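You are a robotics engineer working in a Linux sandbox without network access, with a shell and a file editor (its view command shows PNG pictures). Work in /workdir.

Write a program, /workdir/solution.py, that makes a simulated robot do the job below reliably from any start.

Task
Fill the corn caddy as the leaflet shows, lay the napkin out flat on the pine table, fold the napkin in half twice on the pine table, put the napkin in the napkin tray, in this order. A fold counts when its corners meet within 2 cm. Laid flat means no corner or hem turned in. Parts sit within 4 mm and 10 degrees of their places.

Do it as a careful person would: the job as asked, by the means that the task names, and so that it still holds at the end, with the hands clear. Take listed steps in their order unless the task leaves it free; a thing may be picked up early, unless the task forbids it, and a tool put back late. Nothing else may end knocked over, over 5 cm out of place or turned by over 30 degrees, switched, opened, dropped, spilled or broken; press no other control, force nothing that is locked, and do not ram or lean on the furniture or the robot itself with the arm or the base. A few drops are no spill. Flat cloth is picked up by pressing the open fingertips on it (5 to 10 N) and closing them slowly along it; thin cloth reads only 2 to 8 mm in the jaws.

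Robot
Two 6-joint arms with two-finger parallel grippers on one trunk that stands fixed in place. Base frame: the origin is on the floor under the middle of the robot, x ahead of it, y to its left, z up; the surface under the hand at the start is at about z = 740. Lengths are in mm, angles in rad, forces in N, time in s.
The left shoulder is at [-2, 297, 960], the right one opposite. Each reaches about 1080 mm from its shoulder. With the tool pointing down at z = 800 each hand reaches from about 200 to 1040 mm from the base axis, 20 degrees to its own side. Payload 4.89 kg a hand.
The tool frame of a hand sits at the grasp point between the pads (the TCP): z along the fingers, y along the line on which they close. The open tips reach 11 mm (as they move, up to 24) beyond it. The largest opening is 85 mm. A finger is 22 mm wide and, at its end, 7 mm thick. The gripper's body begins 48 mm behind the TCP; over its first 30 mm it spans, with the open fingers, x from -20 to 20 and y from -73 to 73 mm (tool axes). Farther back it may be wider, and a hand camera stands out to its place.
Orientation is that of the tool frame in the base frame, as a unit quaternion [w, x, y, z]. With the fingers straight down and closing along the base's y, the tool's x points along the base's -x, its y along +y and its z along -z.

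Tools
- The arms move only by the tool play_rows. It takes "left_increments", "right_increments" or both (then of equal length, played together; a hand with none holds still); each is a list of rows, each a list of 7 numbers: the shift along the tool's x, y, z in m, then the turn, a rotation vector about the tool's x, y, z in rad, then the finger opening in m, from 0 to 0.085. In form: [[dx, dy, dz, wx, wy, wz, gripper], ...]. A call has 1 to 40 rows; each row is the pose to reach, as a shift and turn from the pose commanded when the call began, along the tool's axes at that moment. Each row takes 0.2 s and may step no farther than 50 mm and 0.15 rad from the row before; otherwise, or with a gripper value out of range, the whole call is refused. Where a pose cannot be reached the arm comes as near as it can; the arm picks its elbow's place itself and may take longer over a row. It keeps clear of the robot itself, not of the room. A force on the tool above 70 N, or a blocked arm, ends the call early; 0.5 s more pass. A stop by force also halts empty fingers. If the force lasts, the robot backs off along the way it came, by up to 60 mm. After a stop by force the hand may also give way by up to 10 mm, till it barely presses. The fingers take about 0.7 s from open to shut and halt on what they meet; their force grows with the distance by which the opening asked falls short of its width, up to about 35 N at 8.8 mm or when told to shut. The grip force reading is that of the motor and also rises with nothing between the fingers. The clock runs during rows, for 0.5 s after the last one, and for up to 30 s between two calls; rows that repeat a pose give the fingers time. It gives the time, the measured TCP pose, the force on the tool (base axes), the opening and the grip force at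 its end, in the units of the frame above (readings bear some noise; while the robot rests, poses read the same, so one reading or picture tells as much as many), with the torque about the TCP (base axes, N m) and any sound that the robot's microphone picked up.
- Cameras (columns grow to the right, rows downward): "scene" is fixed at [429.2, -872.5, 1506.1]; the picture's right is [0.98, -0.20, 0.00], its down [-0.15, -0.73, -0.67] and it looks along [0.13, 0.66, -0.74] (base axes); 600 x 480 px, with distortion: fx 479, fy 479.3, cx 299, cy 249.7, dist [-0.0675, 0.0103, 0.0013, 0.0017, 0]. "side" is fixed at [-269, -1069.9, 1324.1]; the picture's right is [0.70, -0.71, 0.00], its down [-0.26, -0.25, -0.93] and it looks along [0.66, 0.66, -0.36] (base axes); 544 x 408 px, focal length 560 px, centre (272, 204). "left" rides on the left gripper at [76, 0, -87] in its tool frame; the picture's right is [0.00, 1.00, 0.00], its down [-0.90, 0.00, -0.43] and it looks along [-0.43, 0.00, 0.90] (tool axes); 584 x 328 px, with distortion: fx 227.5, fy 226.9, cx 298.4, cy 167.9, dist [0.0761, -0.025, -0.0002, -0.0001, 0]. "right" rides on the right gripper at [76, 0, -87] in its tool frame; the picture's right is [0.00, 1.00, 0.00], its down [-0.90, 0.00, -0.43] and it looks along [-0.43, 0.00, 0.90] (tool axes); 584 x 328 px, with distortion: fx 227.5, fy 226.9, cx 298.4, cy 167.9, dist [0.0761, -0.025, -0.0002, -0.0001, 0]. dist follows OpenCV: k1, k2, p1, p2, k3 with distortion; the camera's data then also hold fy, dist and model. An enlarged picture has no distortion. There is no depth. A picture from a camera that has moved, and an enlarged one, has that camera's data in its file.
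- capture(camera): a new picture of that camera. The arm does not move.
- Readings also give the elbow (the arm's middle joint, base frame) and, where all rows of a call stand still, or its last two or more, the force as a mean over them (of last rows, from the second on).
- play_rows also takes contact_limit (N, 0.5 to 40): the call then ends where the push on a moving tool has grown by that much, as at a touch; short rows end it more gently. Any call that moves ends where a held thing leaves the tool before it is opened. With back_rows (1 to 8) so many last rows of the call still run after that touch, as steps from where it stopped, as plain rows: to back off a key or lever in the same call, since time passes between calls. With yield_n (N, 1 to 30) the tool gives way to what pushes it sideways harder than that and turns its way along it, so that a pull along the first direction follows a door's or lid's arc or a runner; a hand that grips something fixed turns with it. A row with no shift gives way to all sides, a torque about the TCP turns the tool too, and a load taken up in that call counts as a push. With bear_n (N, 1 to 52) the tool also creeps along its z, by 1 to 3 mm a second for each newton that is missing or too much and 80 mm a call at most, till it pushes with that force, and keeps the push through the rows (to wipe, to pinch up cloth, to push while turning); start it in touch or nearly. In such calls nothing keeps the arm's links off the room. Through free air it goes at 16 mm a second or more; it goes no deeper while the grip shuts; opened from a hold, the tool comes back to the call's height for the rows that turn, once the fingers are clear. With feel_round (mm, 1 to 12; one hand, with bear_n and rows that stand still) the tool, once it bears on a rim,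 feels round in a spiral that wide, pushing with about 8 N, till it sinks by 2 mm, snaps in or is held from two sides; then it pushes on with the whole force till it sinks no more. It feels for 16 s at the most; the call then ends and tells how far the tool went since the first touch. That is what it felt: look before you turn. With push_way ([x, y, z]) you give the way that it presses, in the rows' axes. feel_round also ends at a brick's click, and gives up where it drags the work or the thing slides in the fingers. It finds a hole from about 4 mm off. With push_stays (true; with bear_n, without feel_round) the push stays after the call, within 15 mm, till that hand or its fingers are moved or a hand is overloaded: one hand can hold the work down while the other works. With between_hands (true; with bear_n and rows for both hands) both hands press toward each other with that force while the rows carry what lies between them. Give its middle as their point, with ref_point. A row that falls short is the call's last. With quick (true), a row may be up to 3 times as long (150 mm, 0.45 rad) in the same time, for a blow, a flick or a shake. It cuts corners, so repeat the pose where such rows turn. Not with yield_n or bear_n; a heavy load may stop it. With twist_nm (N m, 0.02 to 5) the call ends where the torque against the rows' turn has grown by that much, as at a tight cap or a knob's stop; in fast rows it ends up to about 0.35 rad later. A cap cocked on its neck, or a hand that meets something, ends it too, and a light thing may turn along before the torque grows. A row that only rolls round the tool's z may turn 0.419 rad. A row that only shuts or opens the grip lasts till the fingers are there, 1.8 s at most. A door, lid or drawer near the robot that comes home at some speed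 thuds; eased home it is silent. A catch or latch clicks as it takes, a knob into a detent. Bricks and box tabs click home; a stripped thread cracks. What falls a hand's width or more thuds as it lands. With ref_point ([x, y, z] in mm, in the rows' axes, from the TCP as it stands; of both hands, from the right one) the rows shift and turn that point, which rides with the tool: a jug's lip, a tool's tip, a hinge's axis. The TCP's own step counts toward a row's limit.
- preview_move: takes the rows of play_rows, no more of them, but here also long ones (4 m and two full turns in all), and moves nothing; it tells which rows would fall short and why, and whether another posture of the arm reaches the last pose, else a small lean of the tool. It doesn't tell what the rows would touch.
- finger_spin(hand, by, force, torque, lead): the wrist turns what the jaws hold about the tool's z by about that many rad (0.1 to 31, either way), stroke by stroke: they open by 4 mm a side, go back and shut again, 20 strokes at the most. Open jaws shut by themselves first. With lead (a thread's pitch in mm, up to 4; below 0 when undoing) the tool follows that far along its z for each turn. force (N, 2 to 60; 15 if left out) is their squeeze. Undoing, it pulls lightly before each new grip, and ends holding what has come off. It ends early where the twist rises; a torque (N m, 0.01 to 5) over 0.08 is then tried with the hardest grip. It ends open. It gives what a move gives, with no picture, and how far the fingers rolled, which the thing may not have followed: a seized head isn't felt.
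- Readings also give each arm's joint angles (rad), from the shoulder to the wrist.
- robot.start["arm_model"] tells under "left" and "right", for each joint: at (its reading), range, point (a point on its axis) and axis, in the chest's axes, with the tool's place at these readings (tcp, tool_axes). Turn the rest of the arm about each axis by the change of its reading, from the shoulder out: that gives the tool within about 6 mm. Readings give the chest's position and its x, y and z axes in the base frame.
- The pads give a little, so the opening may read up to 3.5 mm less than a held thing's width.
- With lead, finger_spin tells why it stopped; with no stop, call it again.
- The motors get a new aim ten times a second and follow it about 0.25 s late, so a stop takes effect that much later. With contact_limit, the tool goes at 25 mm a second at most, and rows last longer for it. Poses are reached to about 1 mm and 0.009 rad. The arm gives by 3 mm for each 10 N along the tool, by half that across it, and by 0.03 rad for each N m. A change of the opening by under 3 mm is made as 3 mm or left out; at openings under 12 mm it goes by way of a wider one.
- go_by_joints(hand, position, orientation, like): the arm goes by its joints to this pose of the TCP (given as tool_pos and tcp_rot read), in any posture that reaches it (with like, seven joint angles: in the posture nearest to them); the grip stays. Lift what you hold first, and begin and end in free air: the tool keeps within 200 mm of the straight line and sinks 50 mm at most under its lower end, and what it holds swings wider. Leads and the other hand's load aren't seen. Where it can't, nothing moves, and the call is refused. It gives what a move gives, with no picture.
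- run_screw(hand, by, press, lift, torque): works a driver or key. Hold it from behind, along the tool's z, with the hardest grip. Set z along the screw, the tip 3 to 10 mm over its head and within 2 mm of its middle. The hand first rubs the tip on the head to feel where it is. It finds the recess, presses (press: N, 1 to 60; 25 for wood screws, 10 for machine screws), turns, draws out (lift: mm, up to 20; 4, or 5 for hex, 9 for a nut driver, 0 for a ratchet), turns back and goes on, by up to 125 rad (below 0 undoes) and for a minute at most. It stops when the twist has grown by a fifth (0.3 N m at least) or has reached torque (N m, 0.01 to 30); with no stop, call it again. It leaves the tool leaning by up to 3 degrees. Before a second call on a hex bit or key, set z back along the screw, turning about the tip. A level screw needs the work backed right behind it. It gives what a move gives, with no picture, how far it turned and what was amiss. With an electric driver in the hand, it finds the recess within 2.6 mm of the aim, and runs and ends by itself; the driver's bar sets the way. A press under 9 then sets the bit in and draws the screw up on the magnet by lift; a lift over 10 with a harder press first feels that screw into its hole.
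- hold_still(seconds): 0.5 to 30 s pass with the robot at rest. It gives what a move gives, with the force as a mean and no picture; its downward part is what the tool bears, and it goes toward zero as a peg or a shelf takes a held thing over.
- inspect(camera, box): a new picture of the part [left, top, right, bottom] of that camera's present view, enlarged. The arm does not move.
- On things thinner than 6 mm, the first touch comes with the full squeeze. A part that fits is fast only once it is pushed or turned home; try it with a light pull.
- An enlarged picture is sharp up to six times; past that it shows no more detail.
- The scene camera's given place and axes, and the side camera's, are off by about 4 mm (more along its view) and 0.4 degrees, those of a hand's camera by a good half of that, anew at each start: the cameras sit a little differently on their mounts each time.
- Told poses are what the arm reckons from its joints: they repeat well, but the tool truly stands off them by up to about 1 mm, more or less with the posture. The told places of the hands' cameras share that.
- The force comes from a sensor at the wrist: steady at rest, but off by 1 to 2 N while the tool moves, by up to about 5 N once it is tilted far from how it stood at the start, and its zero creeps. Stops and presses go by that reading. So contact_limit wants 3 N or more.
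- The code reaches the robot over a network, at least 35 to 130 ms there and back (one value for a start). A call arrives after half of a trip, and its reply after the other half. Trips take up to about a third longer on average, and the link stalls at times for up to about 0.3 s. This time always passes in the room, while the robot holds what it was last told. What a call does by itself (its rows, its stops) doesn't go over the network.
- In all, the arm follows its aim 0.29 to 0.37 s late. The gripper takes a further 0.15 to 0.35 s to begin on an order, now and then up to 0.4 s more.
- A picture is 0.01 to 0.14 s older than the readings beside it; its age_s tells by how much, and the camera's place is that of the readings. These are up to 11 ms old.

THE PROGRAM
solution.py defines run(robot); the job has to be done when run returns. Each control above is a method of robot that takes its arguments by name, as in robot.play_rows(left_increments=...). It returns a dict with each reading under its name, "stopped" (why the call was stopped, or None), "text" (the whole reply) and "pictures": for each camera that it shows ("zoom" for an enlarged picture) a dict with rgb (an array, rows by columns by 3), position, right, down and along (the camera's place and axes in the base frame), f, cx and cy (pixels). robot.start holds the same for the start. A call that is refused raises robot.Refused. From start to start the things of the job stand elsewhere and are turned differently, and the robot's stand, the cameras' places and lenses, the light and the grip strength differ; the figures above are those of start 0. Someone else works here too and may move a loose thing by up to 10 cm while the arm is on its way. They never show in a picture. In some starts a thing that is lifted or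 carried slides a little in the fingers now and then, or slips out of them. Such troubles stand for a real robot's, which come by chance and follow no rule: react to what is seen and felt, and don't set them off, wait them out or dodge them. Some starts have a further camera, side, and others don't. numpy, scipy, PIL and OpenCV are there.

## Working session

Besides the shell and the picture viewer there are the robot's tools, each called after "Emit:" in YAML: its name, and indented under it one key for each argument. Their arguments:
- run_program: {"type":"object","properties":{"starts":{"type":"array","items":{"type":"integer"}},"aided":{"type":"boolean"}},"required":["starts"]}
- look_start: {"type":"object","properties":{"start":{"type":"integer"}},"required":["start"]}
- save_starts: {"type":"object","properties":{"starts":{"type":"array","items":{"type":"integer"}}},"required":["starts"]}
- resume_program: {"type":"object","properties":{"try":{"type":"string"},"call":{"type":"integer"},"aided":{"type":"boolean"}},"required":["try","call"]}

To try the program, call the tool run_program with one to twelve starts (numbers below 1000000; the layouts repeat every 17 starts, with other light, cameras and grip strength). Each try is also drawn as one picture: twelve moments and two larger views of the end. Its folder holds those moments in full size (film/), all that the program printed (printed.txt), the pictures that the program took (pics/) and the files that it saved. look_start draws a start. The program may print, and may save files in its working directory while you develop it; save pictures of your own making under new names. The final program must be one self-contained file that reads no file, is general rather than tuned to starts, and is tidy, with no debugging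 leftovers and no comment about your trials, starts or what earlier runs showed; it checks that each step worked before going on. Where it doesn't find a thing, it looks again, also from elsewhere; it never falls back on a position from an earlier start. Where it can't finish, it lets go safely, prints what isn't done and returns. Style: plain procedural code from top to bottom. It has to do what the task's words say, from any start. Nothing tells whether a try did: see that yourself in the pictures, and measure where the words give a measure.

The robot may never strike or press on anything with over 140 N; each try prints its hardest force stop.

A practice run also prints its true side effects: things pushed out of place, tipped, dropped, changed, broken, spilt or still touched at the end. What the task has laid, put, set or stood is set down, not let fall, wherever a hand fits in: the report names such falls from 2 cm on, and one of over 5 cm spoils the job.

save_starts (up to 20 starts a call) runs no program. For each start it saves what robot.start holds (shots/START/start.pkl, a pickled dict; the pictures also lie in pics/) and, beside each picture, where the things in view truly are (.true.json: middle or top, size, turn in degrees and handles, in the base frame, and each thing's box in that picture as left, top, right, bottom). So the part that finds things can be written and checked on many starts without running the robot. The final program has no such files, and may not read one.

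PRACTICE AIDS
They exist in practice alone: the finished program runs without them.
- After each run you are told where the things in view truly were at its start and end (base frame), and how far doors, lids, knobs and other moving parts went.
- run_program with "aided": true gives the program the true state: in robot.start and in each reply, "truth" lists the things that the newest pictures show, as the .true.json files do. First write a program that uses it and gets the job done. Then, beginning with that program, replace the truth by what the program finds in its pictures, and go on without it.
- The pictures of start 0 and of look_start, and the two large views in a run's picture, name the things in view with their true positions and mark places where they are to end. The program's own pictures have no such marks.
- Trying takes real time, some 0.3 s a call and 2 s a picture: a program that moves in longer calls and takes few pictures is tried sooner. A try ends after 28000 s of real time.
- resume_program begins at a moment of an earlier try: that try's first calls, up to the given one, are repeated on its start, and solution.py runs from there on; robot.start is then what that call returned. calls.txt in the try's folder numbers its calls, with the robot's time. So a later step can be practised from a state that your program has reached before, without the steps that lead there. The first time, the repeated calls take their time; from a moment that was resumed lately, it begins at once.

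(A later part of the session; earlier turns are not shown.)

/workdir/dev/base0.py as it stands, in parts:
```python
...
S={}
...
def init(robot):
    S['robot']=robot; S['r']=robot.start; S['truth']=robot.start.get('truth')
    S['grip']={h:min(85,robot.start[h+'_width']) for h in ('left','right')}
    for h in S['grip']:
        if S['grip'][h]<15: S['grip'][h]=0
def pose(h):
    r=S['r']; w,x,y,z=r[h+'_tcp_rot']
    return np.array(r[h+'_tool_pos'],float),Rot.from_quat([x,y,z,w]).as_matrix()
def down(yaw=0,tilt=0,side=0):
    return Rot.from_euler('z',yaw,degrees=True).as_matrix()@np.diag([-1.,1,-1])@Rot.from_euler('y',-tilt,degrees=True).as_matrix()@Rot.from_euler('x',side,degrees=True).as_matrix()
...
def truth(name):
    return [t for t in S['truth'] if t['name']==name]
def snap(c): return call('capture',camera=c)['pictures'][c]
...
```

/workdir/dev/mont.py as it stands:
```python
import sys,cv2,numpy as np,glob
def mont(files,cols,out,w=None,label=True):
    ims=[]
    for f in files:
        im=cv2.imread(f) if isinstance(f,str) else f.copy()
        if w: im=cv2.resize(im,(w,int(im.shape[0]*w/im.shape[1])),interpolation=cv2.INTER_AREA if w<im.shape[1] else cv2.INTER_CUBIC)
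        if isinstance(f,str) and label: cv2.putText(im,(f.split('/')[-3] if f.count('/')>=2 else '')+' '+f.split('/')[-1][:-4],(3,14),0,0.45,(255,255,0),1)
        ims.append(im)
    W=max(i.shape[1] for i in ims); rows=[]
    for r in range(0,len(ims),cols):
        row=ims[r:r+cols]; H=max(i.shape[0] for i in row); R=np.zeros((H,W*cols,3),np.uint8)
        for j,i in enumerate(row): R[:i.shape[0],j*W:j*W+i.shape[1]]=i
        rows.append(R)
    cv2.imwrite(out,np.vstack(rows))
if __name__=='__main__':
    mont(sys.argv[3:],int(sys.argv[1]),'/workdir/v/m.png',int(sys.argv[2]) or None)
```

View /workdir/v/m.png

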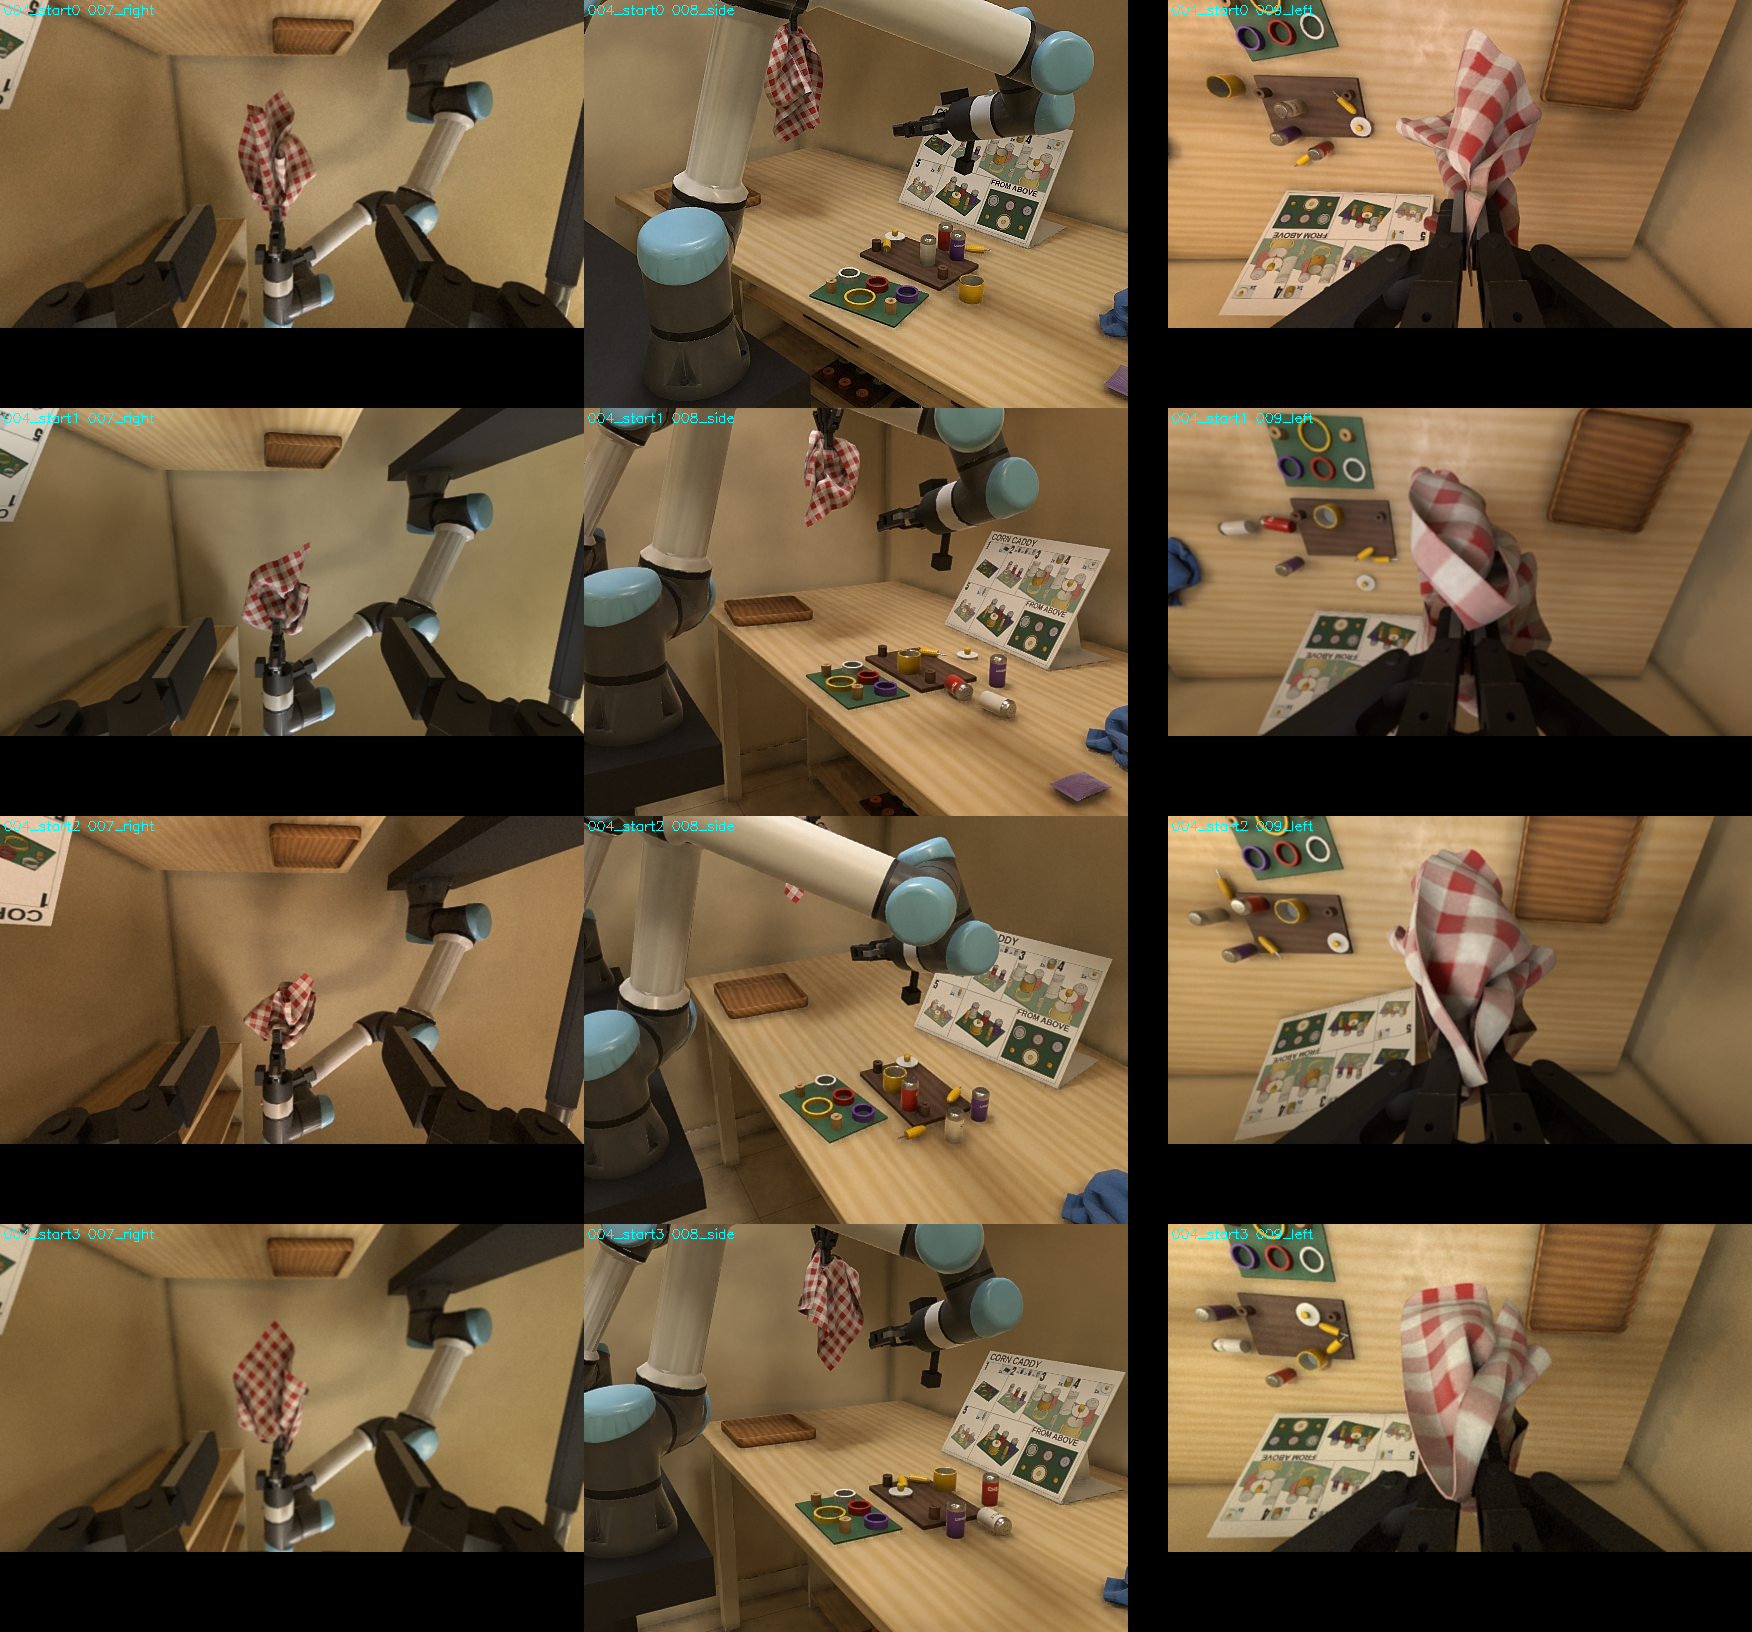

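```bash
cd /workdir
cat > dev/kin.py <<'E'
def arm_pose(hand, q):
    m = S['model'][hand]
    R, t, pts, axes = np.eye(3), np.zeros(3), [], []
    for i in (0, 1, 3, 4, 5, 6):
        a = np.array(m['axis'][i]); a = a / np.linalg.norm(a); p = np.array(m['point'][i])
        pts.append(R @ p + t); axes.append(R @ a)
        Ri = cv2.Rodrigues(a * (q[i] - m['at'][i]))[0]
        t = t + R @ (p - Ri @ p); R = R @ Ri
    c = S['chest']
    return R @ np.array(m['tcp']) + t + c, R @ np.array(m['tool_axes']).T, np.array(pts) + c, np.array(axes)
def solve(hand, q, p, R, n=12):
    q = np.array(q, float)
    for _ in range(n):
        pc, Rc, pts, axes = arm_pose(hand, q)
        e = np.r_[(p - pc) / 300, cv2.Rodrigues(R @ Rc.T)[0].ravel()]
        if np.abs(e).max() < 2e-3: return q, True
        J = np.vstack([np.cross(axes, pc - pts).T / 300, axes.T])
        dq = J.T @ np.linalg.solve(J @ J.T + 1e-4 * np.eye(6), e)
        q[[0, 1, 3, 4, 5, 6]] += dq * min(1, 0.4 / np.abs(dq).max())
    return q, False
def follow(hand, q, way):
    p0, R0, _, _ = arm_pose(hand, q); out=[]
    for p, R in way:
        p=np.array(p,float)
        w = Rot.from_matrix(R0.T @ R).as_rotvec(); n = max(1, int(np.linalg.norm(w) / .15), int(np.linalg.norm(p - p0) / 50)); ok=True; mx=0
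        for i in range(1, n + 1):
            q2, o = solve(hand, q, p0 + (p - p0) * i / n, R0 @ Rot.from_rotvec(w * i / n).as_matrix()); ok&=o; mx=max(mx,np.abs(q2-q).max()); q=q2
        out.append((q.copy(),ok,mx)); p0,R0=p,R
    return out
E
cat > dev/t.py <<'E'
exec(open('/workdir/dev/base0.py').read()); exec(open('/workdir/dev/kin.py').read())
import pickle
np.set_printoptions(precision=2,suppress=True,linewidth=150)
s=pickle.load(open('/workdir/shots/0/start.pkl','rb')); S['model']=s['arm_model']; S['chest']=np.array(s['chest position'])
def show(h,way):
    for (q,ok,mx),(p,R) in zip(follow(h,s[h+'_joint angles'],way),way):
        pts=arm_pose(h,q)[2]
        print(h,p,ok,round(mx,2),q,'elbow',pts[2].round(),'w1',pts[3].round(),'w2',pts[4].round())
show('right',[([500,-150,1000],down(45,70)),([600,0,900],down(45,70)),([600,0,900],down(45,90)),([600,0,1300],down(45,45)),([600,0,1300],down(45,0)),([450,-200,1050],down(45,80)),([450,-200,1050],down(20,80))])
show('left',[([500,150,1000],down(-45,70)),([600,0,900],down(-45,70)),([600,0,900],down(-45,90)),([600,0,1300],down(-45,45)),([600,0,1300],down(-45,0)),([600,0,1400],down(0,0))])
show('right',[([600,-150,780],down(0,0)),([400,-150,780],down(0,45)),([700,-150,780],down(0,-45)),([350,-150,780],down(0,-45)),([300,-150,780],down(0,0))])
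E
python3 dev/t.py
```

```text
right [500, -150, 1000] True 0.38 [-0.09  0.25  0.    2.6   3.9   0.76 -0.39] elbow [ 167. -423. 1371.] w1 [ 278. -433.  996.] w2 [ 290. -306.  996.]
right [600, 0, 900] True 0.16 [ 0.3   0.76  0.    2.1   4.04  1.12 -0.18] elbow [ 338. -325. 1267.] w1 [ 441. -293.  890.] w2 [ 403. -172.  890.]
right [600, 0, 900] True 0.27 [ 0.29  1.01  0.    1.97  4.55  1.07 -0.  ] elbow [ 403. -311. 1187.] w1 [ 465. -293.  800.] w2 [ 429. -171.  800.]
right [600, 0, 1300] True 0.31 [ 0.36  0.07  0.    1.45  2.26  1.27 -0.31] elbow [  87. -402. 1384.] w1 [ 454. -266. 1404.] w2 [ 410. -147. 1404.]
right [600, 0, 1300] True 0.49 [ 0.46  0.71  0.    0.14  0.85  1.57 -0.32] elbow [ 304. -290. 1283.] w1 [ 567. -158. 1542.] w2 [ 510.  -45. 1542.]
right [450, -200, 1050] True 0.74 [-0.4   0.11  0.    2.79  4.03  0.42 -0.41] elbow [ 107. -432. 1382.] w1 [ 193. -469. 1002.] w2 [ 242. -352. 1002.]
right [450, -200, 1050] True 0.47 [ 0.03  0.18  0.    2.77  4.33  1.25 -0.06] elbow [ 135. -411. 1378.] w1 [ 211. -409.  994.] w2 [ 208. -282.  994.]
left [500, 150, 1000] True 0.25 [-0.09  0.25  0.    2.6   3.91  0.76 -0.39] elbow [ 167.  423. 1371.] w1 [278. 433. 996.] w2 [290. 306. 996.]
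left [600, 0, 900] True 0.16 [ 0.3   0.76  0.    2.1   4.04  1.12 -0.18] elbow [ 338.  326. 1267.] w1 [441. 293. 890.] w2 [403. 172. 890.]
left [600, 0, 900] True 0.27 [ 0.29  1.01  0.    1.97  4.55  1.07 -0.  ] elbow [ 403.  311. 1187.] w1 [465. 293. 800.] w2 [429. 171. 800.]
left [600, 0, 1300] True 0.31 [ 0.36  0.07  0.    1.45  2.26  1.27 -0.31] elbow [  87.  403. 1384.] w1 [ 454.  266. 1404.] w2 [ 410.  147. 1404.]
left [600, 0, 1300] True 0.49 [ 0.46  0.71  0.    0.14  0.85  1.57 -0.32] elbow [ 304.  290. 1283.] w1 [ 567.  158. 1542.] w2 [ 510.   45. 1542.]
left [600, 0, 1400] False 0.17 [ 0.46  0.71  0.   -0.03  0.69  1.57  0.45] elbow [ 305.  290. 1282.] w1 [ 526.  180. 1587.] w2 [ 469.   66. 1587.]
right [600, -150, 780] True 0.12 [0.24 0.57 0.   1.85 2.42 1.57 0.24] elbow [ 282. -358. 1317.] w1 [ 533. -297. 1022.] w2 [ 503. -174. 1022.]
right [400, -150, 780] True 0.35 [0.58 0.75 0.   2.59 4.04 1.97 0.43] elbow [ 299. -256. 1271.] w1 [ 234. -298.  887.] w2 [ 165. -192.  887.]
right [700, -150, 780] True 0.39 [0.16 1.18 0.   0.64 1.05 1.46 0.12] elbow [ 447. -349. 1121.] w1 [ 821. -287. 1021.] w2 [ 800. -162. 1021.]
right [350, -150, 780] True 0.3 [0.28 0.51 0.   1.98 1.72 1.38 0.2 ] elbow [ 257. -357. 1331.] w1 [ 486. -292. 1020.] w2 [ 452. -170. 1020.]
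right [300, -150, 780] True 0.22 [0.46 0.17 0.   2.54 2.71 1.57 0.46] elbow [ 122. -381. 1379.] w1 [ 267. -308. 1022.] w2 [ 211. -195. 1022.]
```

Emit:
save_starts:
  starts: [17,18,19,20,21,22,23,24,25,26,27,28,29,30,31,32,33,34,35,36]

```text
shots/17: start.pkl, pics/000_scene.true.json, pics/000_right.true.json, pics/000_left.true.json, pics/000_side.true.json
shots/18: start.pkl, pics/000_scene.true.json, pics/000_right.true.json, pics/000_left.true.json, pics/000_side.true.json
shots/19: start.pkl, pics/000_scene.true.json, pics/000_right.true.json, pics/000_left.true.json, pics/000_side.true.json
shots/20: start.pkl, pics/000_scene.true.json, pics/000_right.true.json, pics/000_left.true.json, pics/000_side.true.json
shots/21: start.pkl, pics/000_scene.true.json, pics/000_right.true.json, pics/000_left.true.json, pics/000_side.true.json
shots/22: start.pkl, pics/000_scene.true.json, pics/000_right.true.json, pics/000_left.true.json, pics/000_side.true.json
shots/23: start.pkl, pics/000_scene.true.json, pics/000_right.true.json, pics/000_left.true.json, pics/000_side.true.json
shots/24: start.pkl, pics/000_scene.true.json, pics/000_right.true.json, pics/000_left.true.json, pics/000_side.true.json
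shots/25: start.pkl, pics/000_scene.true.json, pics/000_right.true.json, pics/000_left.true.json, pics/000_side.true.json
shots/26: start.pkl, pics/000_scene.true.json, pics/000_right.true.json, pics/000_left.true.json, pics/000_side.true.json
shots/27: start.pkl, pics/000_scene.true.json, pics/000_right.true.json, pics/000_left.true.json, pics/000_side.true.json
shots/28: start.pkl, pics/000_scene.true.json, pics/000_right.true.json, pics/000_left.true.json, pics/000_side.true.json
shots/29: start.pkl, pics/000_scene.true.json, pics/000_right.true.json, pics/000_left.true.json, pics/000_side.true.json
shots/30: start.pkl, pics/000_scene.true.json, pics/000_right.true.json, pics/000_left.true.json, pics/000_side.true.json
shots/31: start.pkl, pics/000_scene.true.json, pics/000_right.true.json, pics/000_left.true.json, pics/000_side.true.json
shots/32: start.pkl, pics/000_scene.true.json, pics/000_right.true.json, pics/000_left.true.json, pics/000_side.true.json
shots/33: start.pkl, pics/000_scene.true.json, pics/000_right.true.json, pics/000_left.true.json, pics/000_side.true.json
shots/34: start.pkl, pics/000_scene.true.json, pics/000_right.true.json, pics/000_left.true.json, pics/000_side.true.json
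shots/35: start.pkl, pics/000_scene.true.json, pics/000_right.true.json, pics/000_left.true.json, pics/000_side.true.json
shots/36: start.pkl, pics/000_scene.true.json, pics/000_right.true.json, pics/000_left.true.json, pics/000_side.true.json
```

```bash
cd /workdir; python3 -c "
import pickle,numpy as np,cv2,sys,json
sys.path.insert(0,'dev')
from mont import mont
ims=[]
for i in range(37):
    s=pickle.load(open(f'shots/{i}/start.pkl','rb'))
    p=s['pictures']['left']; q=s['pictures']['right']
    im=np.hstack([p['rgb'],q['rgb']])[...,::-1].copy()
    cv2.putText(im,str(i),(5,45),0,1.6,(255,255,0),3)
    ims.append(im)
    if i>=13: 
      t=[t for t in json.load(open(f'shots/{i}/pics/000_left.true.json'))['things'] if t['name']=='napkin'][0]
      print(i,s['left_tool_pos'],list(s['pictures']),p['f'],p['rgb'].shape,p['position'],t['centre'])
mont(ims[10:],3,'v/m.png',620)
"
```

```text
13 [560.2, -8.1, 980.6] ['scene', 'right', 'left', 'side'] 227.5 (328, 584, 3) [ 484.6   -7.8 1067.3] [518.0, -53.0, 762.0]
14 [642.6, 106.4, 991.5] ['scene', 'right', 'left', 'side'] 227.5 (328, 584, 3) [ 567.   107.1 1078.5] [558.0, 48.0, 759.0]
15 [556.9, 59.9, 1063.1] ['scene', 'right', 'left', 'side'] 227.5 (328, 584, 3) [ 481.3   59.9 1149.7] [618.0, -101.0, 760.0]
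16 [619.9, -22.2, 1011.9] ['scene', 'right', 'left', 'side'] 227.5 (328, 584, 3) [ 544.2  -22.2 1098.4] [498.0, -70.0, 762.0]
17 [550.7, 100.0, 994.1] ['scene', 'right', 'left', 'side'] 227.5 (328, 584, 3) [ 475.2  100.4 1081.1] [598.0, -34.0, 761.0]
18 [642.6, 76.5, 997.9] ['scene', 'right', 'left', 'side'] 227.5 (328, 584, 3) [ 567.    76.5 1084.8] [686.0, 20.0, 762.0]
19 [662.7, 10.5, 987.6] ['scene', 'right', 'left', 'side'] 227.5 (328, 584, 3) [ 587.1   10.3 1074.2] [646.0, -129.0, 761.0]
20 [557.6, 57.9, 1085.9] ['scene', 'right', 'left', 'side'] 227.5 (328, 584, 3) [ 481.8   57.6 1172.6] [586.0, -90.0, 761.0]
21 [549.4, 109.7, 1083.9] ['scene', 'right', 'left', 'side'] 227.5 (328, 584, 3) [ 474.2  109.8 1170.7] [591.0, 30.0, 760.0]
22 [553.0, 88.8, 1044.5] ['scene', 'right', 'left', 'side'] 227.5 (328, 584, 3) [ 477.4   89.1 1131.6] [657.0, 58.0, 758.0]
23 [560.2, 5.8, 1053.4] ['scene', 'right', 'left', 'side'] 227.5 (328, 584, 3) [ 484.6    5.5 1140.3] [597.0, -68.0, 762.0]
24 [555.2, 75.7, 1065.8] ['scene', 'right', 'left', 'side'] 227.5 (328, 584, 3) [ 479.6   76.  1152.4] [669.0, -67.0, 761.0]
25 [558.8, 44.7, 1035.8] ['scene', 'right', 'left', 'side'] 227.5 (328, 584, 3) [ 483.    44.3 1122.4] [567.0, -50.0, 760.0]
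26 [559.7, 30.5, 1051.3] ['scene', 'right', 'left', 'side'] 227.5 (328, 584, 3) [ 483.8   30.4 1138.1] [551.0, 22.0, 762.0]
27 [560.5, -8.4, 1014.3] ['scene', 'right', 'left', 'side'] 227.5 (328, 584, 3) [ 484.7   -8.7 1101. ] [580.0, -84.0, 763.0]
28 [552.6, 92.7, 1030.3] ['scene', 'right', 'left', 'side'] 227.5 (328, 584, 3) [ 477.2   92.5 1117.2] [439.0, 38.0, 761.0]
29 [645.7, 40.8, 1014.6] ['scene', 'right', 'left', 'side'] 227.5 (328, 584, 3) [ 570.1   40.5 1101.3] [639.0, -51.0, 761.0]
30 [557.4, -54.9, 1072.7] ['scene', 'right', 'left', 'side'] 227.5 (328, 584, 3) [ 482.   -55.3 1159.5] [518.0, -53.0, 762.0]
31 [545.4, 131.5, 1004.8] ['scene', 'right', 'left', 'side'] 227.5 (328, 584, 3) [ 469.6  131.2 1091.3] [558.0, 48.0, 759.0]
32 [560.0, -17.2, 1004.2] ['scene', 'right', 'left', 'side'] 227.5 (328, 584, 3) [ 484.3  -17.1 1090.8] [618.0, -101.0, 760.0]
33 [560.1, -16.4, 1021.4] ['scene', 'right', 'left', 'side'] 227.5 (328, 584, 3) [ 484.1  -16.6 1108.2] [498.0, -70.0, 762.0]
34 [551.8, 97.0, 1038.3] ['scene', 'right', 'left', 'side'] 227.5 (328, 584, 3) [ 476.   97. 1125.] [598.0, -34.0, 761.0]
35 [543.2, 137.5, 1065.8] ['scene', 'right', 'left', 'side'] 227.5 (328, 584, 3) [ 467.3  137.1 1152.5] [686.0, 20.0, 762.0]
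36 [559.5, 35.4, 1055.4] ['scene', 'right', 'left', 'side'] 227.5 (328, 584, 3) [ 483.7   35.2 1142.6] [646.0, -129.0, 761.0]
```

View /workdir/v/m.png

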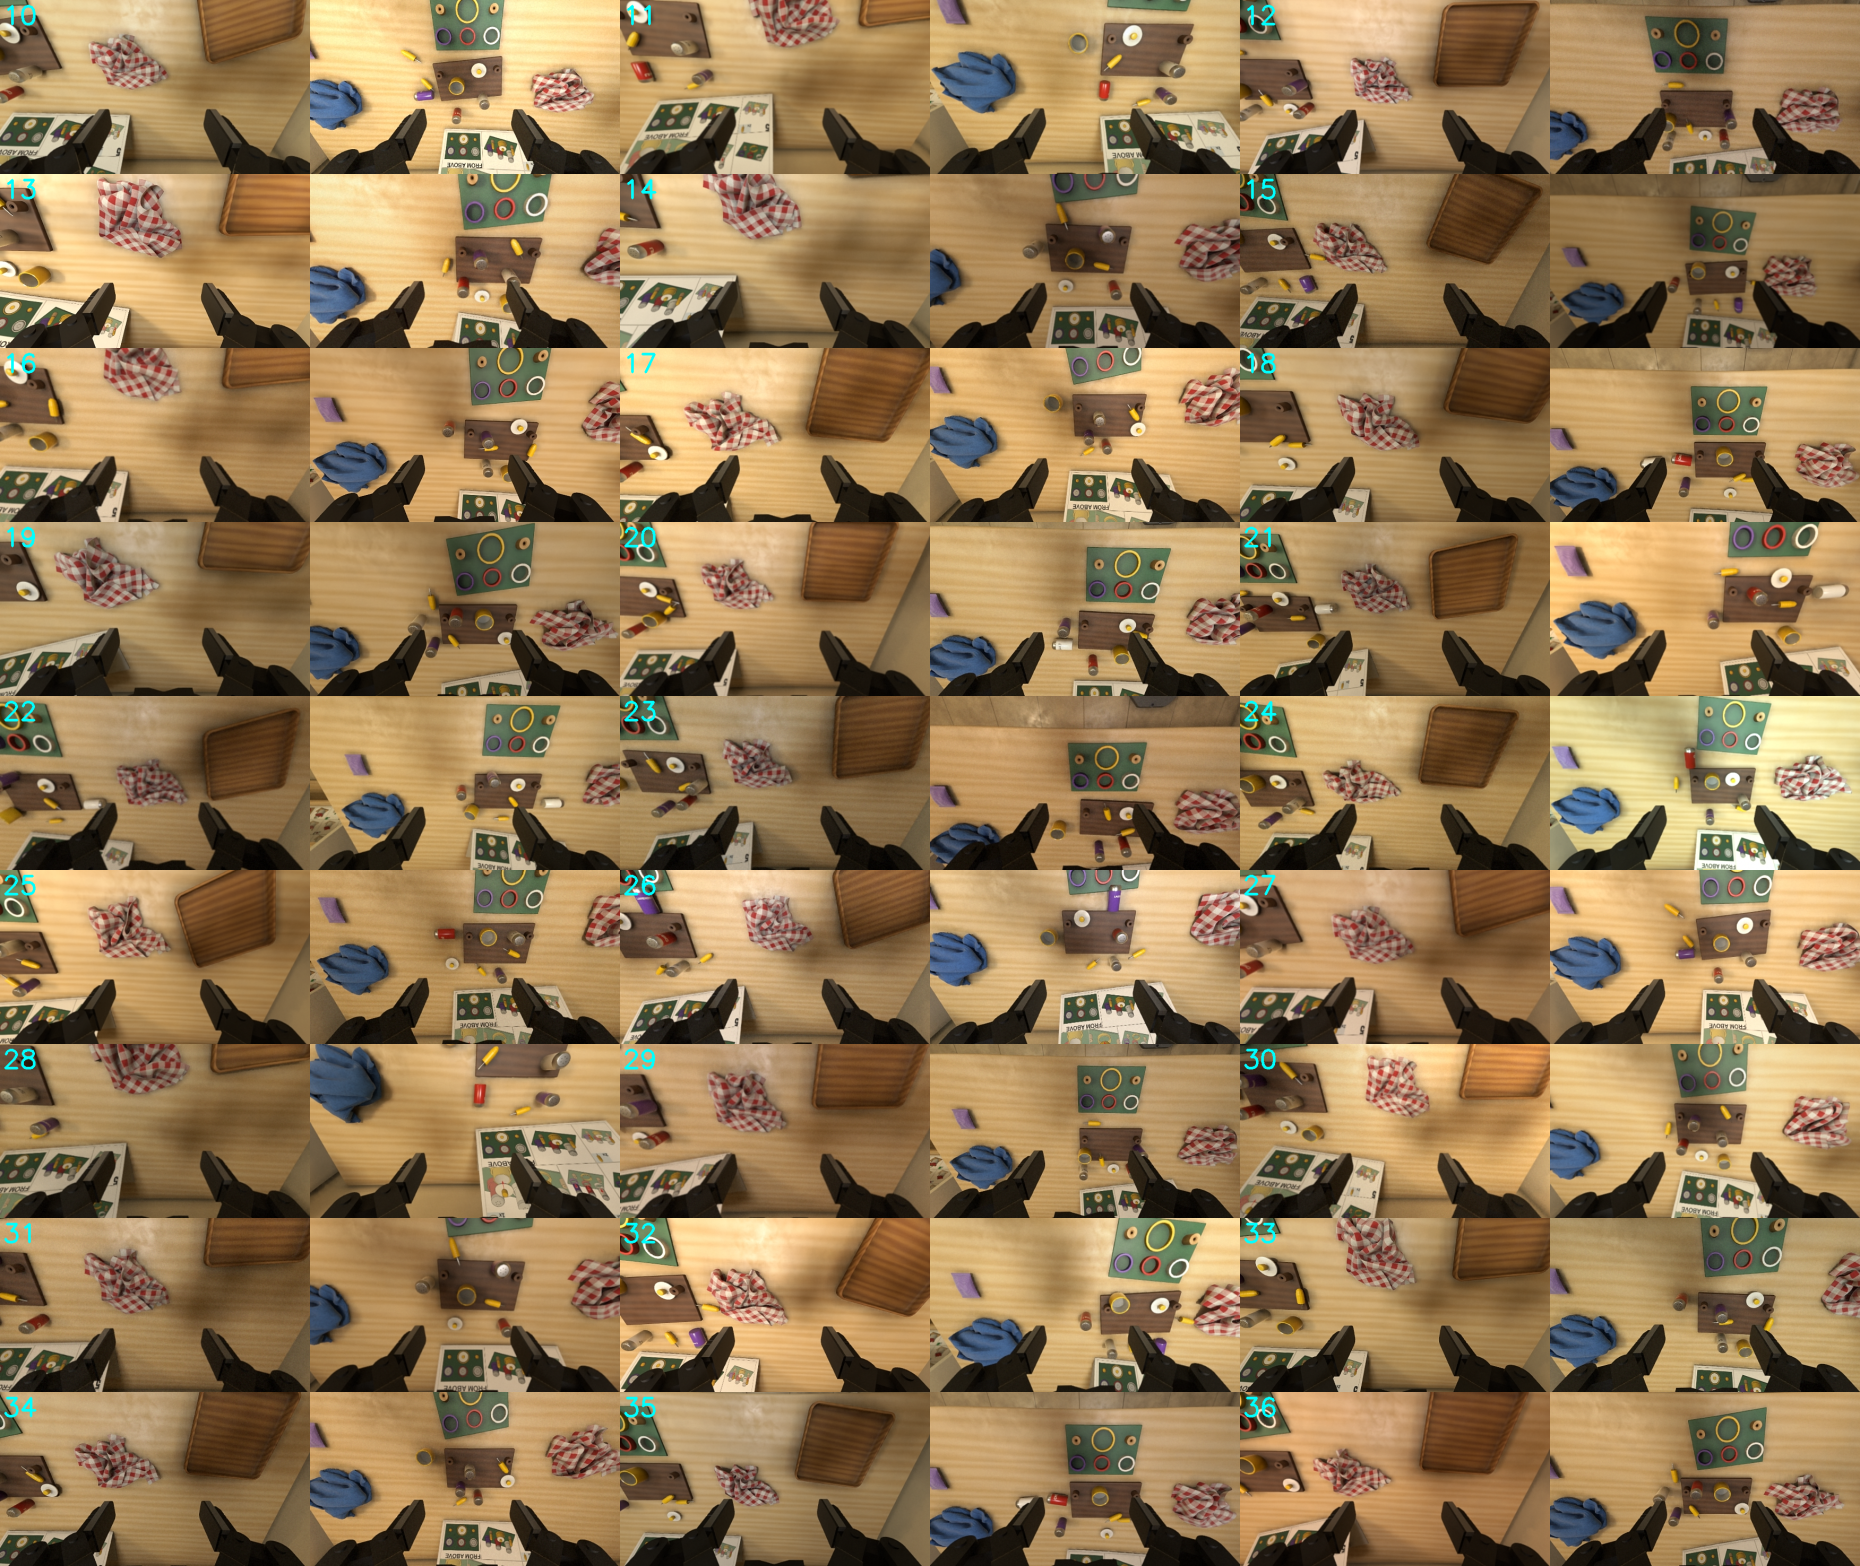

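```bash
cd /workdir; cat > dev/cam.py <<'E'
TABLE = 740.0
def lens(pic):
    K = np.array([[pic['f'], 0, pic['cx']], [0, pic.get('fy', pic['f']), pic['cy']], [0, 0, 1.0]])
    return K, np.array(pic.get('dist', [0.0] * 5), float), np.array([pic['right'], pic['down'], pic['along']], float)
def project(pic, pts):
    K, d, A = lens(pic)
    c = (np.asarray(pts, float) - pic['position']) @ A.T
    z = np.maximum(c[..., 2], 1e-3)
    x, y = c[..., 0] / z, c[..., 1] / z
    r2 = np.minimum(x * x + y * y, 3.0)
    k = 1 + d[0] * r2 + d[1] * r2 * r2
    u = x * k + 2 * d[2] * x * y + d[3] * (r2 + 2 * x * x)
    v = y * k + d[2] * (r2 + 2 * y * y) + 2 * d[3] * x * y
    return np.stack([K[0, 0] * u + K[0, 2], K[1, 1] * v + K[1, 2]], -1)
def rays(pic, px):
    K, d, A = lens(pic)
    n = cv2.undistortPoints(np.asarray(px, float).reshape(-1, 1, 2), K, d).reshape(-1, 2)
    v = np.c_[n, np.ones(len(n))] @ A
    return v / np.linalg.norm(v, axis=1, keepdims=True)
def on_plane(pic, px, z):
    v = rays(pic, px)
    return pic['position'] + v * ((z - pic['position'][2]) / v[:, 2])[:, None]
def logs(pic, blur=0.8):
    return np.log(cv2.GaussianBlur(pic['rgb'].astype(np.float32), (0, 0), blur) + 4)
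def cloth_mask(pic):
    L = logs(pic)
    bg, rg = L[..., 2] - L[..., 1], L[..., 0] - L[..., 1]
    lit = L[..., 0] > np.percentile(L[..., 0], 70) - 1.0
    bg0, rg0 = np.median(bg[lit]), np.median(rg[lit])
    pale = (bg - bg0 > 0.17) & (L[..., 0] > np.median(L[..., 0][lit]) - 1.3)
    red = (rg - rg0 > 0.55) & (bg - bg0 > 0.05)
    m = cv2.morphologyEx((pale | red).astype(np.uint8), cv2.MORPH_OPEN, np.ones((3, 3)))
    n, lab = cv2.connectedComponents(m)
    k, rl, st, cen = cv2.connectedComponentsWithStats(red.astype(np.uint8))
    votes = np.bincount(lab[cen[1:, 1].astype(int), cen[1:, 0].astype(int)], minlength=n); votes[0] = 0
    from scipy import ndimage
    return ndimage.binary_fill_holes(lab == votes.argmax()) & (votes.max() > 3)
E
cat > dev/t.py <<'E'
exec(open('/workdir/dev/base0.py').read()); exec(open('/workdir/dev/cam.py').read())
import pickle,sys
sys.path.insert(0,'/workdir/dev'); from mont import mont
ims=[]
for i in [0,1,2,3,10,12,13,15,17,22,24,25,27,32,36,26,7,8]:
    s=pickle.load(open(f'/workdir/shots/{i}/start.pkl','rb'))
    p=s['pictures']['right' if i in(24,10) else 'left']; m=cloth_mask(p); im=p['rgb'][...,::-1].copy()
    cv2.drawContours(im,cv2.findContours(m.astype(np.uint8),0,1)[0],-1,(0,255,0),1)
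    y,x=np.nonzero(m); x=int(np.clip(x.mean(),120,464)); ims.append(im[:220,x-120:x+120])
mont(ims,6,'/workdir/v/m.png',300)
E
python3 dev/t.py
```

```text
(no output)
```

View /workdir/v/m.png

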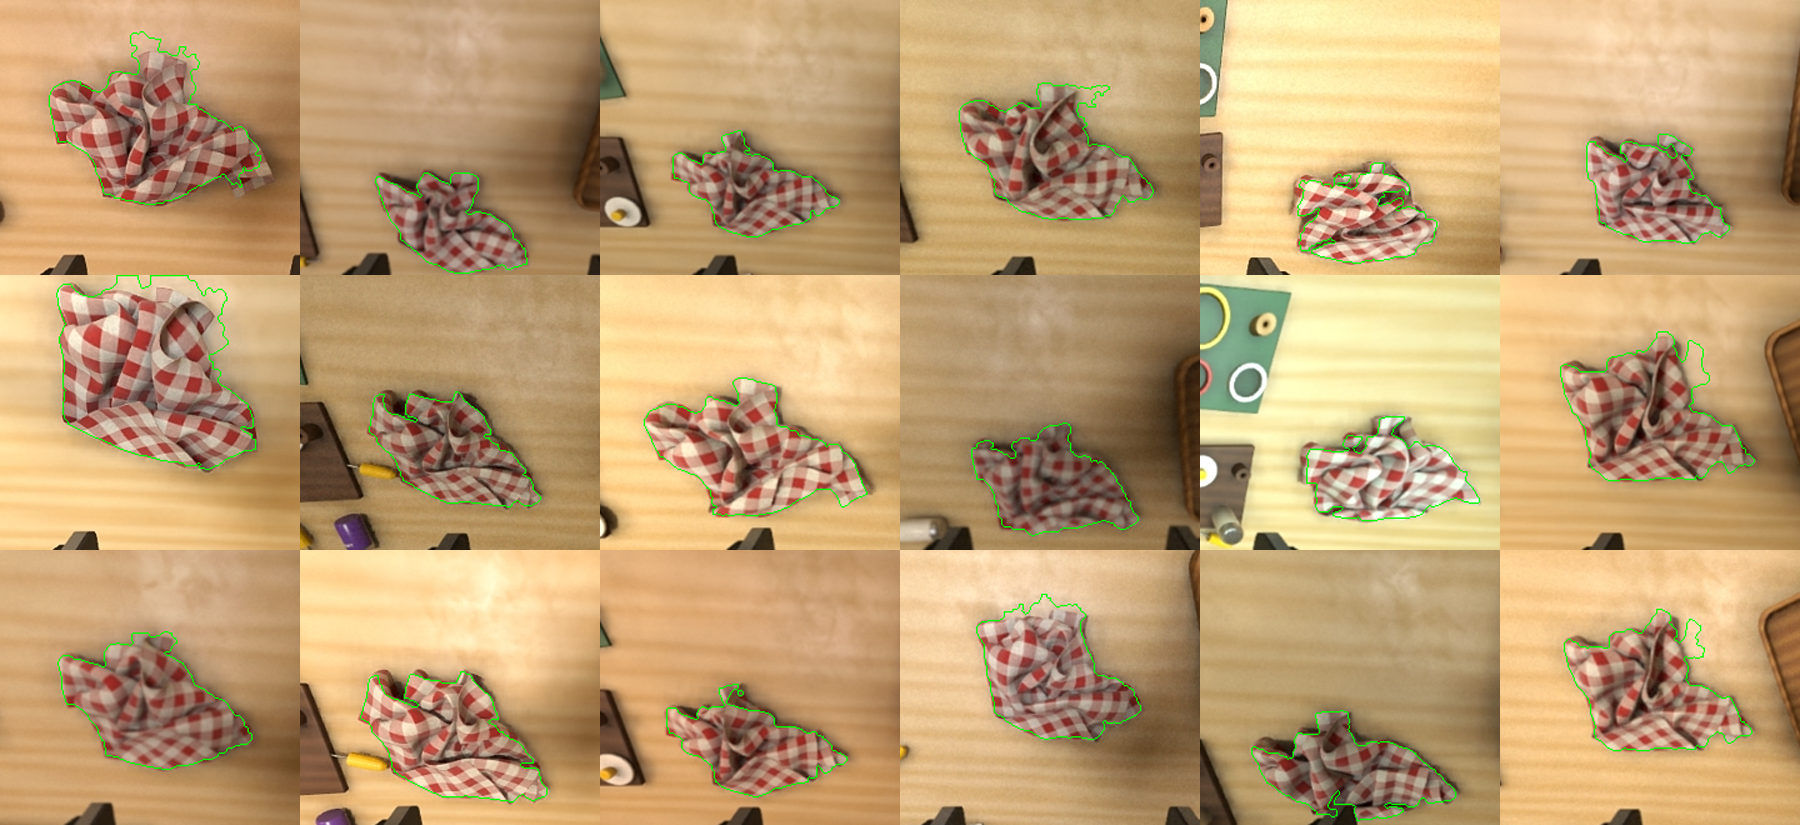

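```bash
cd /workdir; cat >> dev/base0.py <<'E'
def glide(segs,step=48,turn=0.14,**k):
    """segs: list of dicts hand->(p,R,g), optional 'n'."""
    hands=sorted({h for s in segs for h in s if h!='n'})
    cur={h:(*pose(h),S['grip'][h]) for h in hands}; track=[]
    for s in segs:
        n=s.get('n',1); nxt=dict(cur)
        for h in hands:
            if h in s:
                g=list(s[h])+[None]*3
                nxt[h]=tuple(c if v is None else np.array(v,float) for c,v in zip(cur[h],g))
            n=max(n,int(np.ceil(np.linalg.norm(nxt[h][0]-cur[h][0])/step)),int(np.ceil(Rot.from_matrix(cur[h][1].T@nxt[h][1]).magnitude()/turn)))
        for i in range(1,n+1):
            f=i/n
            track.append({h:(cur[h][0]+(nxt[h][0]-cur[h][0])*f,cur[h][1]@Rot.from_rotvec(Rot.from_matrix(cur[h][1].T@nxt[h][1]).as_rotvec()*f).as_matrix(),cur[h][2]+(nxt[h][2]-cur[h][2])*f) for h in hands})
        cur=nxt
    for a in range(0,len(track),40):
        kk=dict(k)
        for h in hands:
            p0,R0=pose(h)
            kk[h+'_increments']=[[*map(float,R0.T@(t[h][0]-p0)/1000),*map(float,Rot.from_matrix(R0.T@t[h][1]).as_rotvec()),float(t[h][2])/1000] for t in track[a:a+40]]
            S['grip'][h]=float(track[a:a+40][-1][h][2])
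        r=call('play_rows',**kk)
        if r['stopped']: break
    return r
def fast(segs,step=100,turn=0.3,**k): return glide(segs,step,turn,quick=True,**k)
STARTS={(600,0):0,(555,78):1,(560,-1):2,(560,20):3,(554,83):4,(547,122):5,(558,54):6,(553,91):7,(556,72):8,(640,119):9,(560,8):10,(560,4):11,(561,15):12,(560,-8):13,(643,106):14,(557,60):15,(620,-22):16}
def startno(robot):
    p=robot.start['left_tool_pos']
    return STARTS[min(STARTS,key=lambda k:np.hypot(k[0]-p[0],k[1]-p[1]))]
import json
LOG=[]
def log(*a):
    open('log.txt','a').write('%.1f '%S['r']['clock']+' '.join(map(str,a))+'\n')
def corners(): return np.array(truth('napkin')[0]['own_corners'])
def shot(c,tag=''):
    p=snap(c); n=truth('napkin')
    if n: log('PIC',c,tag,json.dumps(n[0]['own_corners']),n[0]['lies_open'],json.dumps([S['r'][h+'_tool_pos'] for h in ('left','right')]),[S['r'][h+'_width'] for h in ('left','right')])
    return p
_call=call
def call(name,**k):
    r=getattr(S['robot'],name)(**k)
    if 'left_tool_pos' in r: S['r']=r
    if 'truth' in r: S['truth']=r['truth']
    if r.get('stopped'): log('stopped',name,r['stopped'][:90])
    return r
E
cat > dev/e3.py <<'E'
def wrap(a,per=180): return (a+per/2)%per-per/2
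def pinch(h,q,yaw,w=45,other=None):
    R=down(yaw)
    fast([{h:([q[0],q[1],860],R,w),**(other or {})},{h:([q[0],q[1],769],R,w),'n':2}])
    glide([{h:(None,None,w),'n':1},{h:(None,None,0),'n':6}],bear_n=7)
    log('pinch',h,S['r'][h+'_tool_pos'],S['r'][h+'_width'],S['r'][h+'_force'])
def inward(i):
    n=truth('napkin')[0]; c=np.array(n['centre'])[:2]; p=corners()[i][:2]; d=(c-p)/np.linalg.norm(c-p)
    return p+25*d, wrap(np.degrees(np.arctan2(d[1],d[0])))
def laydown(X,Y):
    R=down(0)
    fast([{'left':([X+60,Y+100,1130],R),'right':([X+60,Y-100,1130],R)}])
    r=glide([{'left':([X+60,Y+165,1130],R),'right':([X+60,Y-165,1130],R)}],contact_limit=3)
    shot('side','stretch')
    s=np.linalg.norm(pose('left')[0]-pose('right')[0])/2-4; log('half',s,S['r']['left_force'],S['r']['right_force'])
    b=lambda x,z,**k:{'left':([x,Y+s,z],R),'right':([x,Y-s,z],R),**k}
    glide([b(X+170,1080),b(X+130,1000),b(X-130,800),b(X-170,772,n=2)])
    shot('side','laid')
    glide([{'left':(None,None,30),'right':(None,None,30),'n':3},b(X-170,830)])
    fast([{'left':([X-40,Y,1030],down(0,-10),85),'right':([X-100,Y-350,1000],R,85)}])
    shot('left','flat')
def run(robot):
    init(robot); no=startno(robot); t0=time.time()
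    T=truth('pine table')[0]['top']; X,Y=T[0]-170,T[1]+190
    fast([{'left':([X-40,Y,980],down(0,0),85)}])
    pic=shot('left','heap'); m=cloth_mask(pic)
    cn=max(cv2.findContours(m.astype(np.uint8),0,1)[0],key=len)[:,0]
    P=on_plane(pic,cn,745)[:,:2]; y,x=np.nonzero(m); A=on_plane(pic,np.c_[x,y][::3],745)[:,:2]; c=A.mean(0)
    tip=P[np.argmax(np.linalg.norm(P-c,axis=1))]; near=A[np.linalg.norm(A-tip,axis=1)<45].mean(0); d=(near-tip)/np.linalg.norm(near-tip)
    pinch('left',tip+25*d,wrap(np.degrees(np.arctan2(d[1],d[0]))))
    up=np.array([X,Y,1270.])
    if no%2==0:
        tl=60 if no%4 else 45
        fast([{'left':([X,Y,1000],down(0,10))},{'left':(up,down(-20,25)),'right':([X-130,Y-230,1130],down(50,tl),85)},{'left':(up-[0,0,90],)},{'left':(up,)},{'n':3,'left':(up,)}])
        shot('right','hang1'); c=corners(); i=c[:,2].argmin(); R=down(50,tl); g=c[i]+[0,0,12]+R[:,2]*3
        fast([{'right':(g-R[:,2]*110,R,70)}]); shot('right','pre')
        c=corners(); g=c[i]+[0,0,12]+R[:,2]*3
        glide([{'right':(g,R)},{'right':(g,R,0)},{'right':(g,R,0),'n':3}]); shot('right','grip')
        fast([{'right':([X,Y-100,1100],down(50,25)),'left':([X+60,Y+130,1100],down(-20,25))}])
        shot('side','two')
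        fast([{'left':(None,None,85)},{'left':(None,None,85),'n':2},{'left':([X-130,Y+260,1130],down(-50,tl)),'right':(up-[0,0,20],down(20,0))},{'right':(up-[0,0,110],)},{'right':(up-[0,0,20],)},{'n':3,'right':(up-[0,0,20],)}])
        shot('left','hang2')
        for yw in (-25,-70):
            fast([{'right':(up-[0,0,20],down(yw,0))},{'right':(None,),'n':2}]); shot('left','hang2')
        fast([{'right':(up-[0,0,20],down(20,0))},{'right':(None,),'n':2}]); shot('side','hang2')
        c=corners(); o=np.argsort(c[:,2]); R=down(-50,tl); j=min(o[1:3],key=lambda k:c[k]@R[:,2]*1.0-c[k][2]*R[2,2])
        g=c[j]+[0,0,5]+R[:,2]*8
        fast([{'left':(g-R[:,2]*110,R,50)}]); shot('left','pre')
        c=corners(); g=c[j]+[0,0,5]+R[:,2]*8
        glide([{'left':(g,R)},{'left':(g,R,0)},{'left':(g,R,0),'n':3}]); shot('left','grip')
    else:
        fast([{'left':([X,Y,1000],down(0,10))},{'left':(up-[0,0,60],down(0,0)),'right':([X-60,Y-330,1000],down(0,0),85)},{'left':(up-[0,0,150],)},{'left':(up-[0,0,60],)},{'n':2,'left':(up-[0,0,60],)}])
        shot('side','hang1'); low=corners()[:,2].min(); hang=1210-low
        glide([{'left':([X-20,Y-130,740+hang+10],)},{'left':([X+20,Y+150,860],)}])
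        fast([{'right':([X-60,Y-140,930],down(0,0))}])
        shot('right','drag1'); c=corners(); i=np.linalg.norm(c-pose('left')[0],axis=1).argmax()
        q,yw=inward(i); pinch('right',q,yw); shot('right','grip')
        fast([{'left':(None,None,85)},{'left':(None,None,85),'n':2},{'left':([X-60,Y+330,1000],down(0,0)),'right':([X,Y,1230],down(0,0))},{'right':([X,Y,1140],)},{'right':([X,Y,1230],)},{'n':2,'right':(None,)}])
        shot('side','hang2'); low=corners()[:,2].min(); hang=1230-low
        glide([{'right':([X+20,Y+200,740+hang+10],)},{'right':([X-20,Y-170,800],)}])
        fast([{'left':([X-40,Y+80,980],down(0,0))}])
        shot('left','drag2'); c=corners(); o=np.argsort(np.linalg.norm(c-pose('right')[0],axis=1)); j=max(o[1:3],key=lambda k:abs(c[k][0]-X)+2*c[k][2])
        q,yw=inward(j); pinch('left',q,yw,35); shot('left','grip')
    laydown(X,Y); log('real',time.time()-t0)
E
cat dev/base0.py dev/cam.py dev/e3.py > solution.py; python3 -c "import solution"
```

```text
(no output)
```

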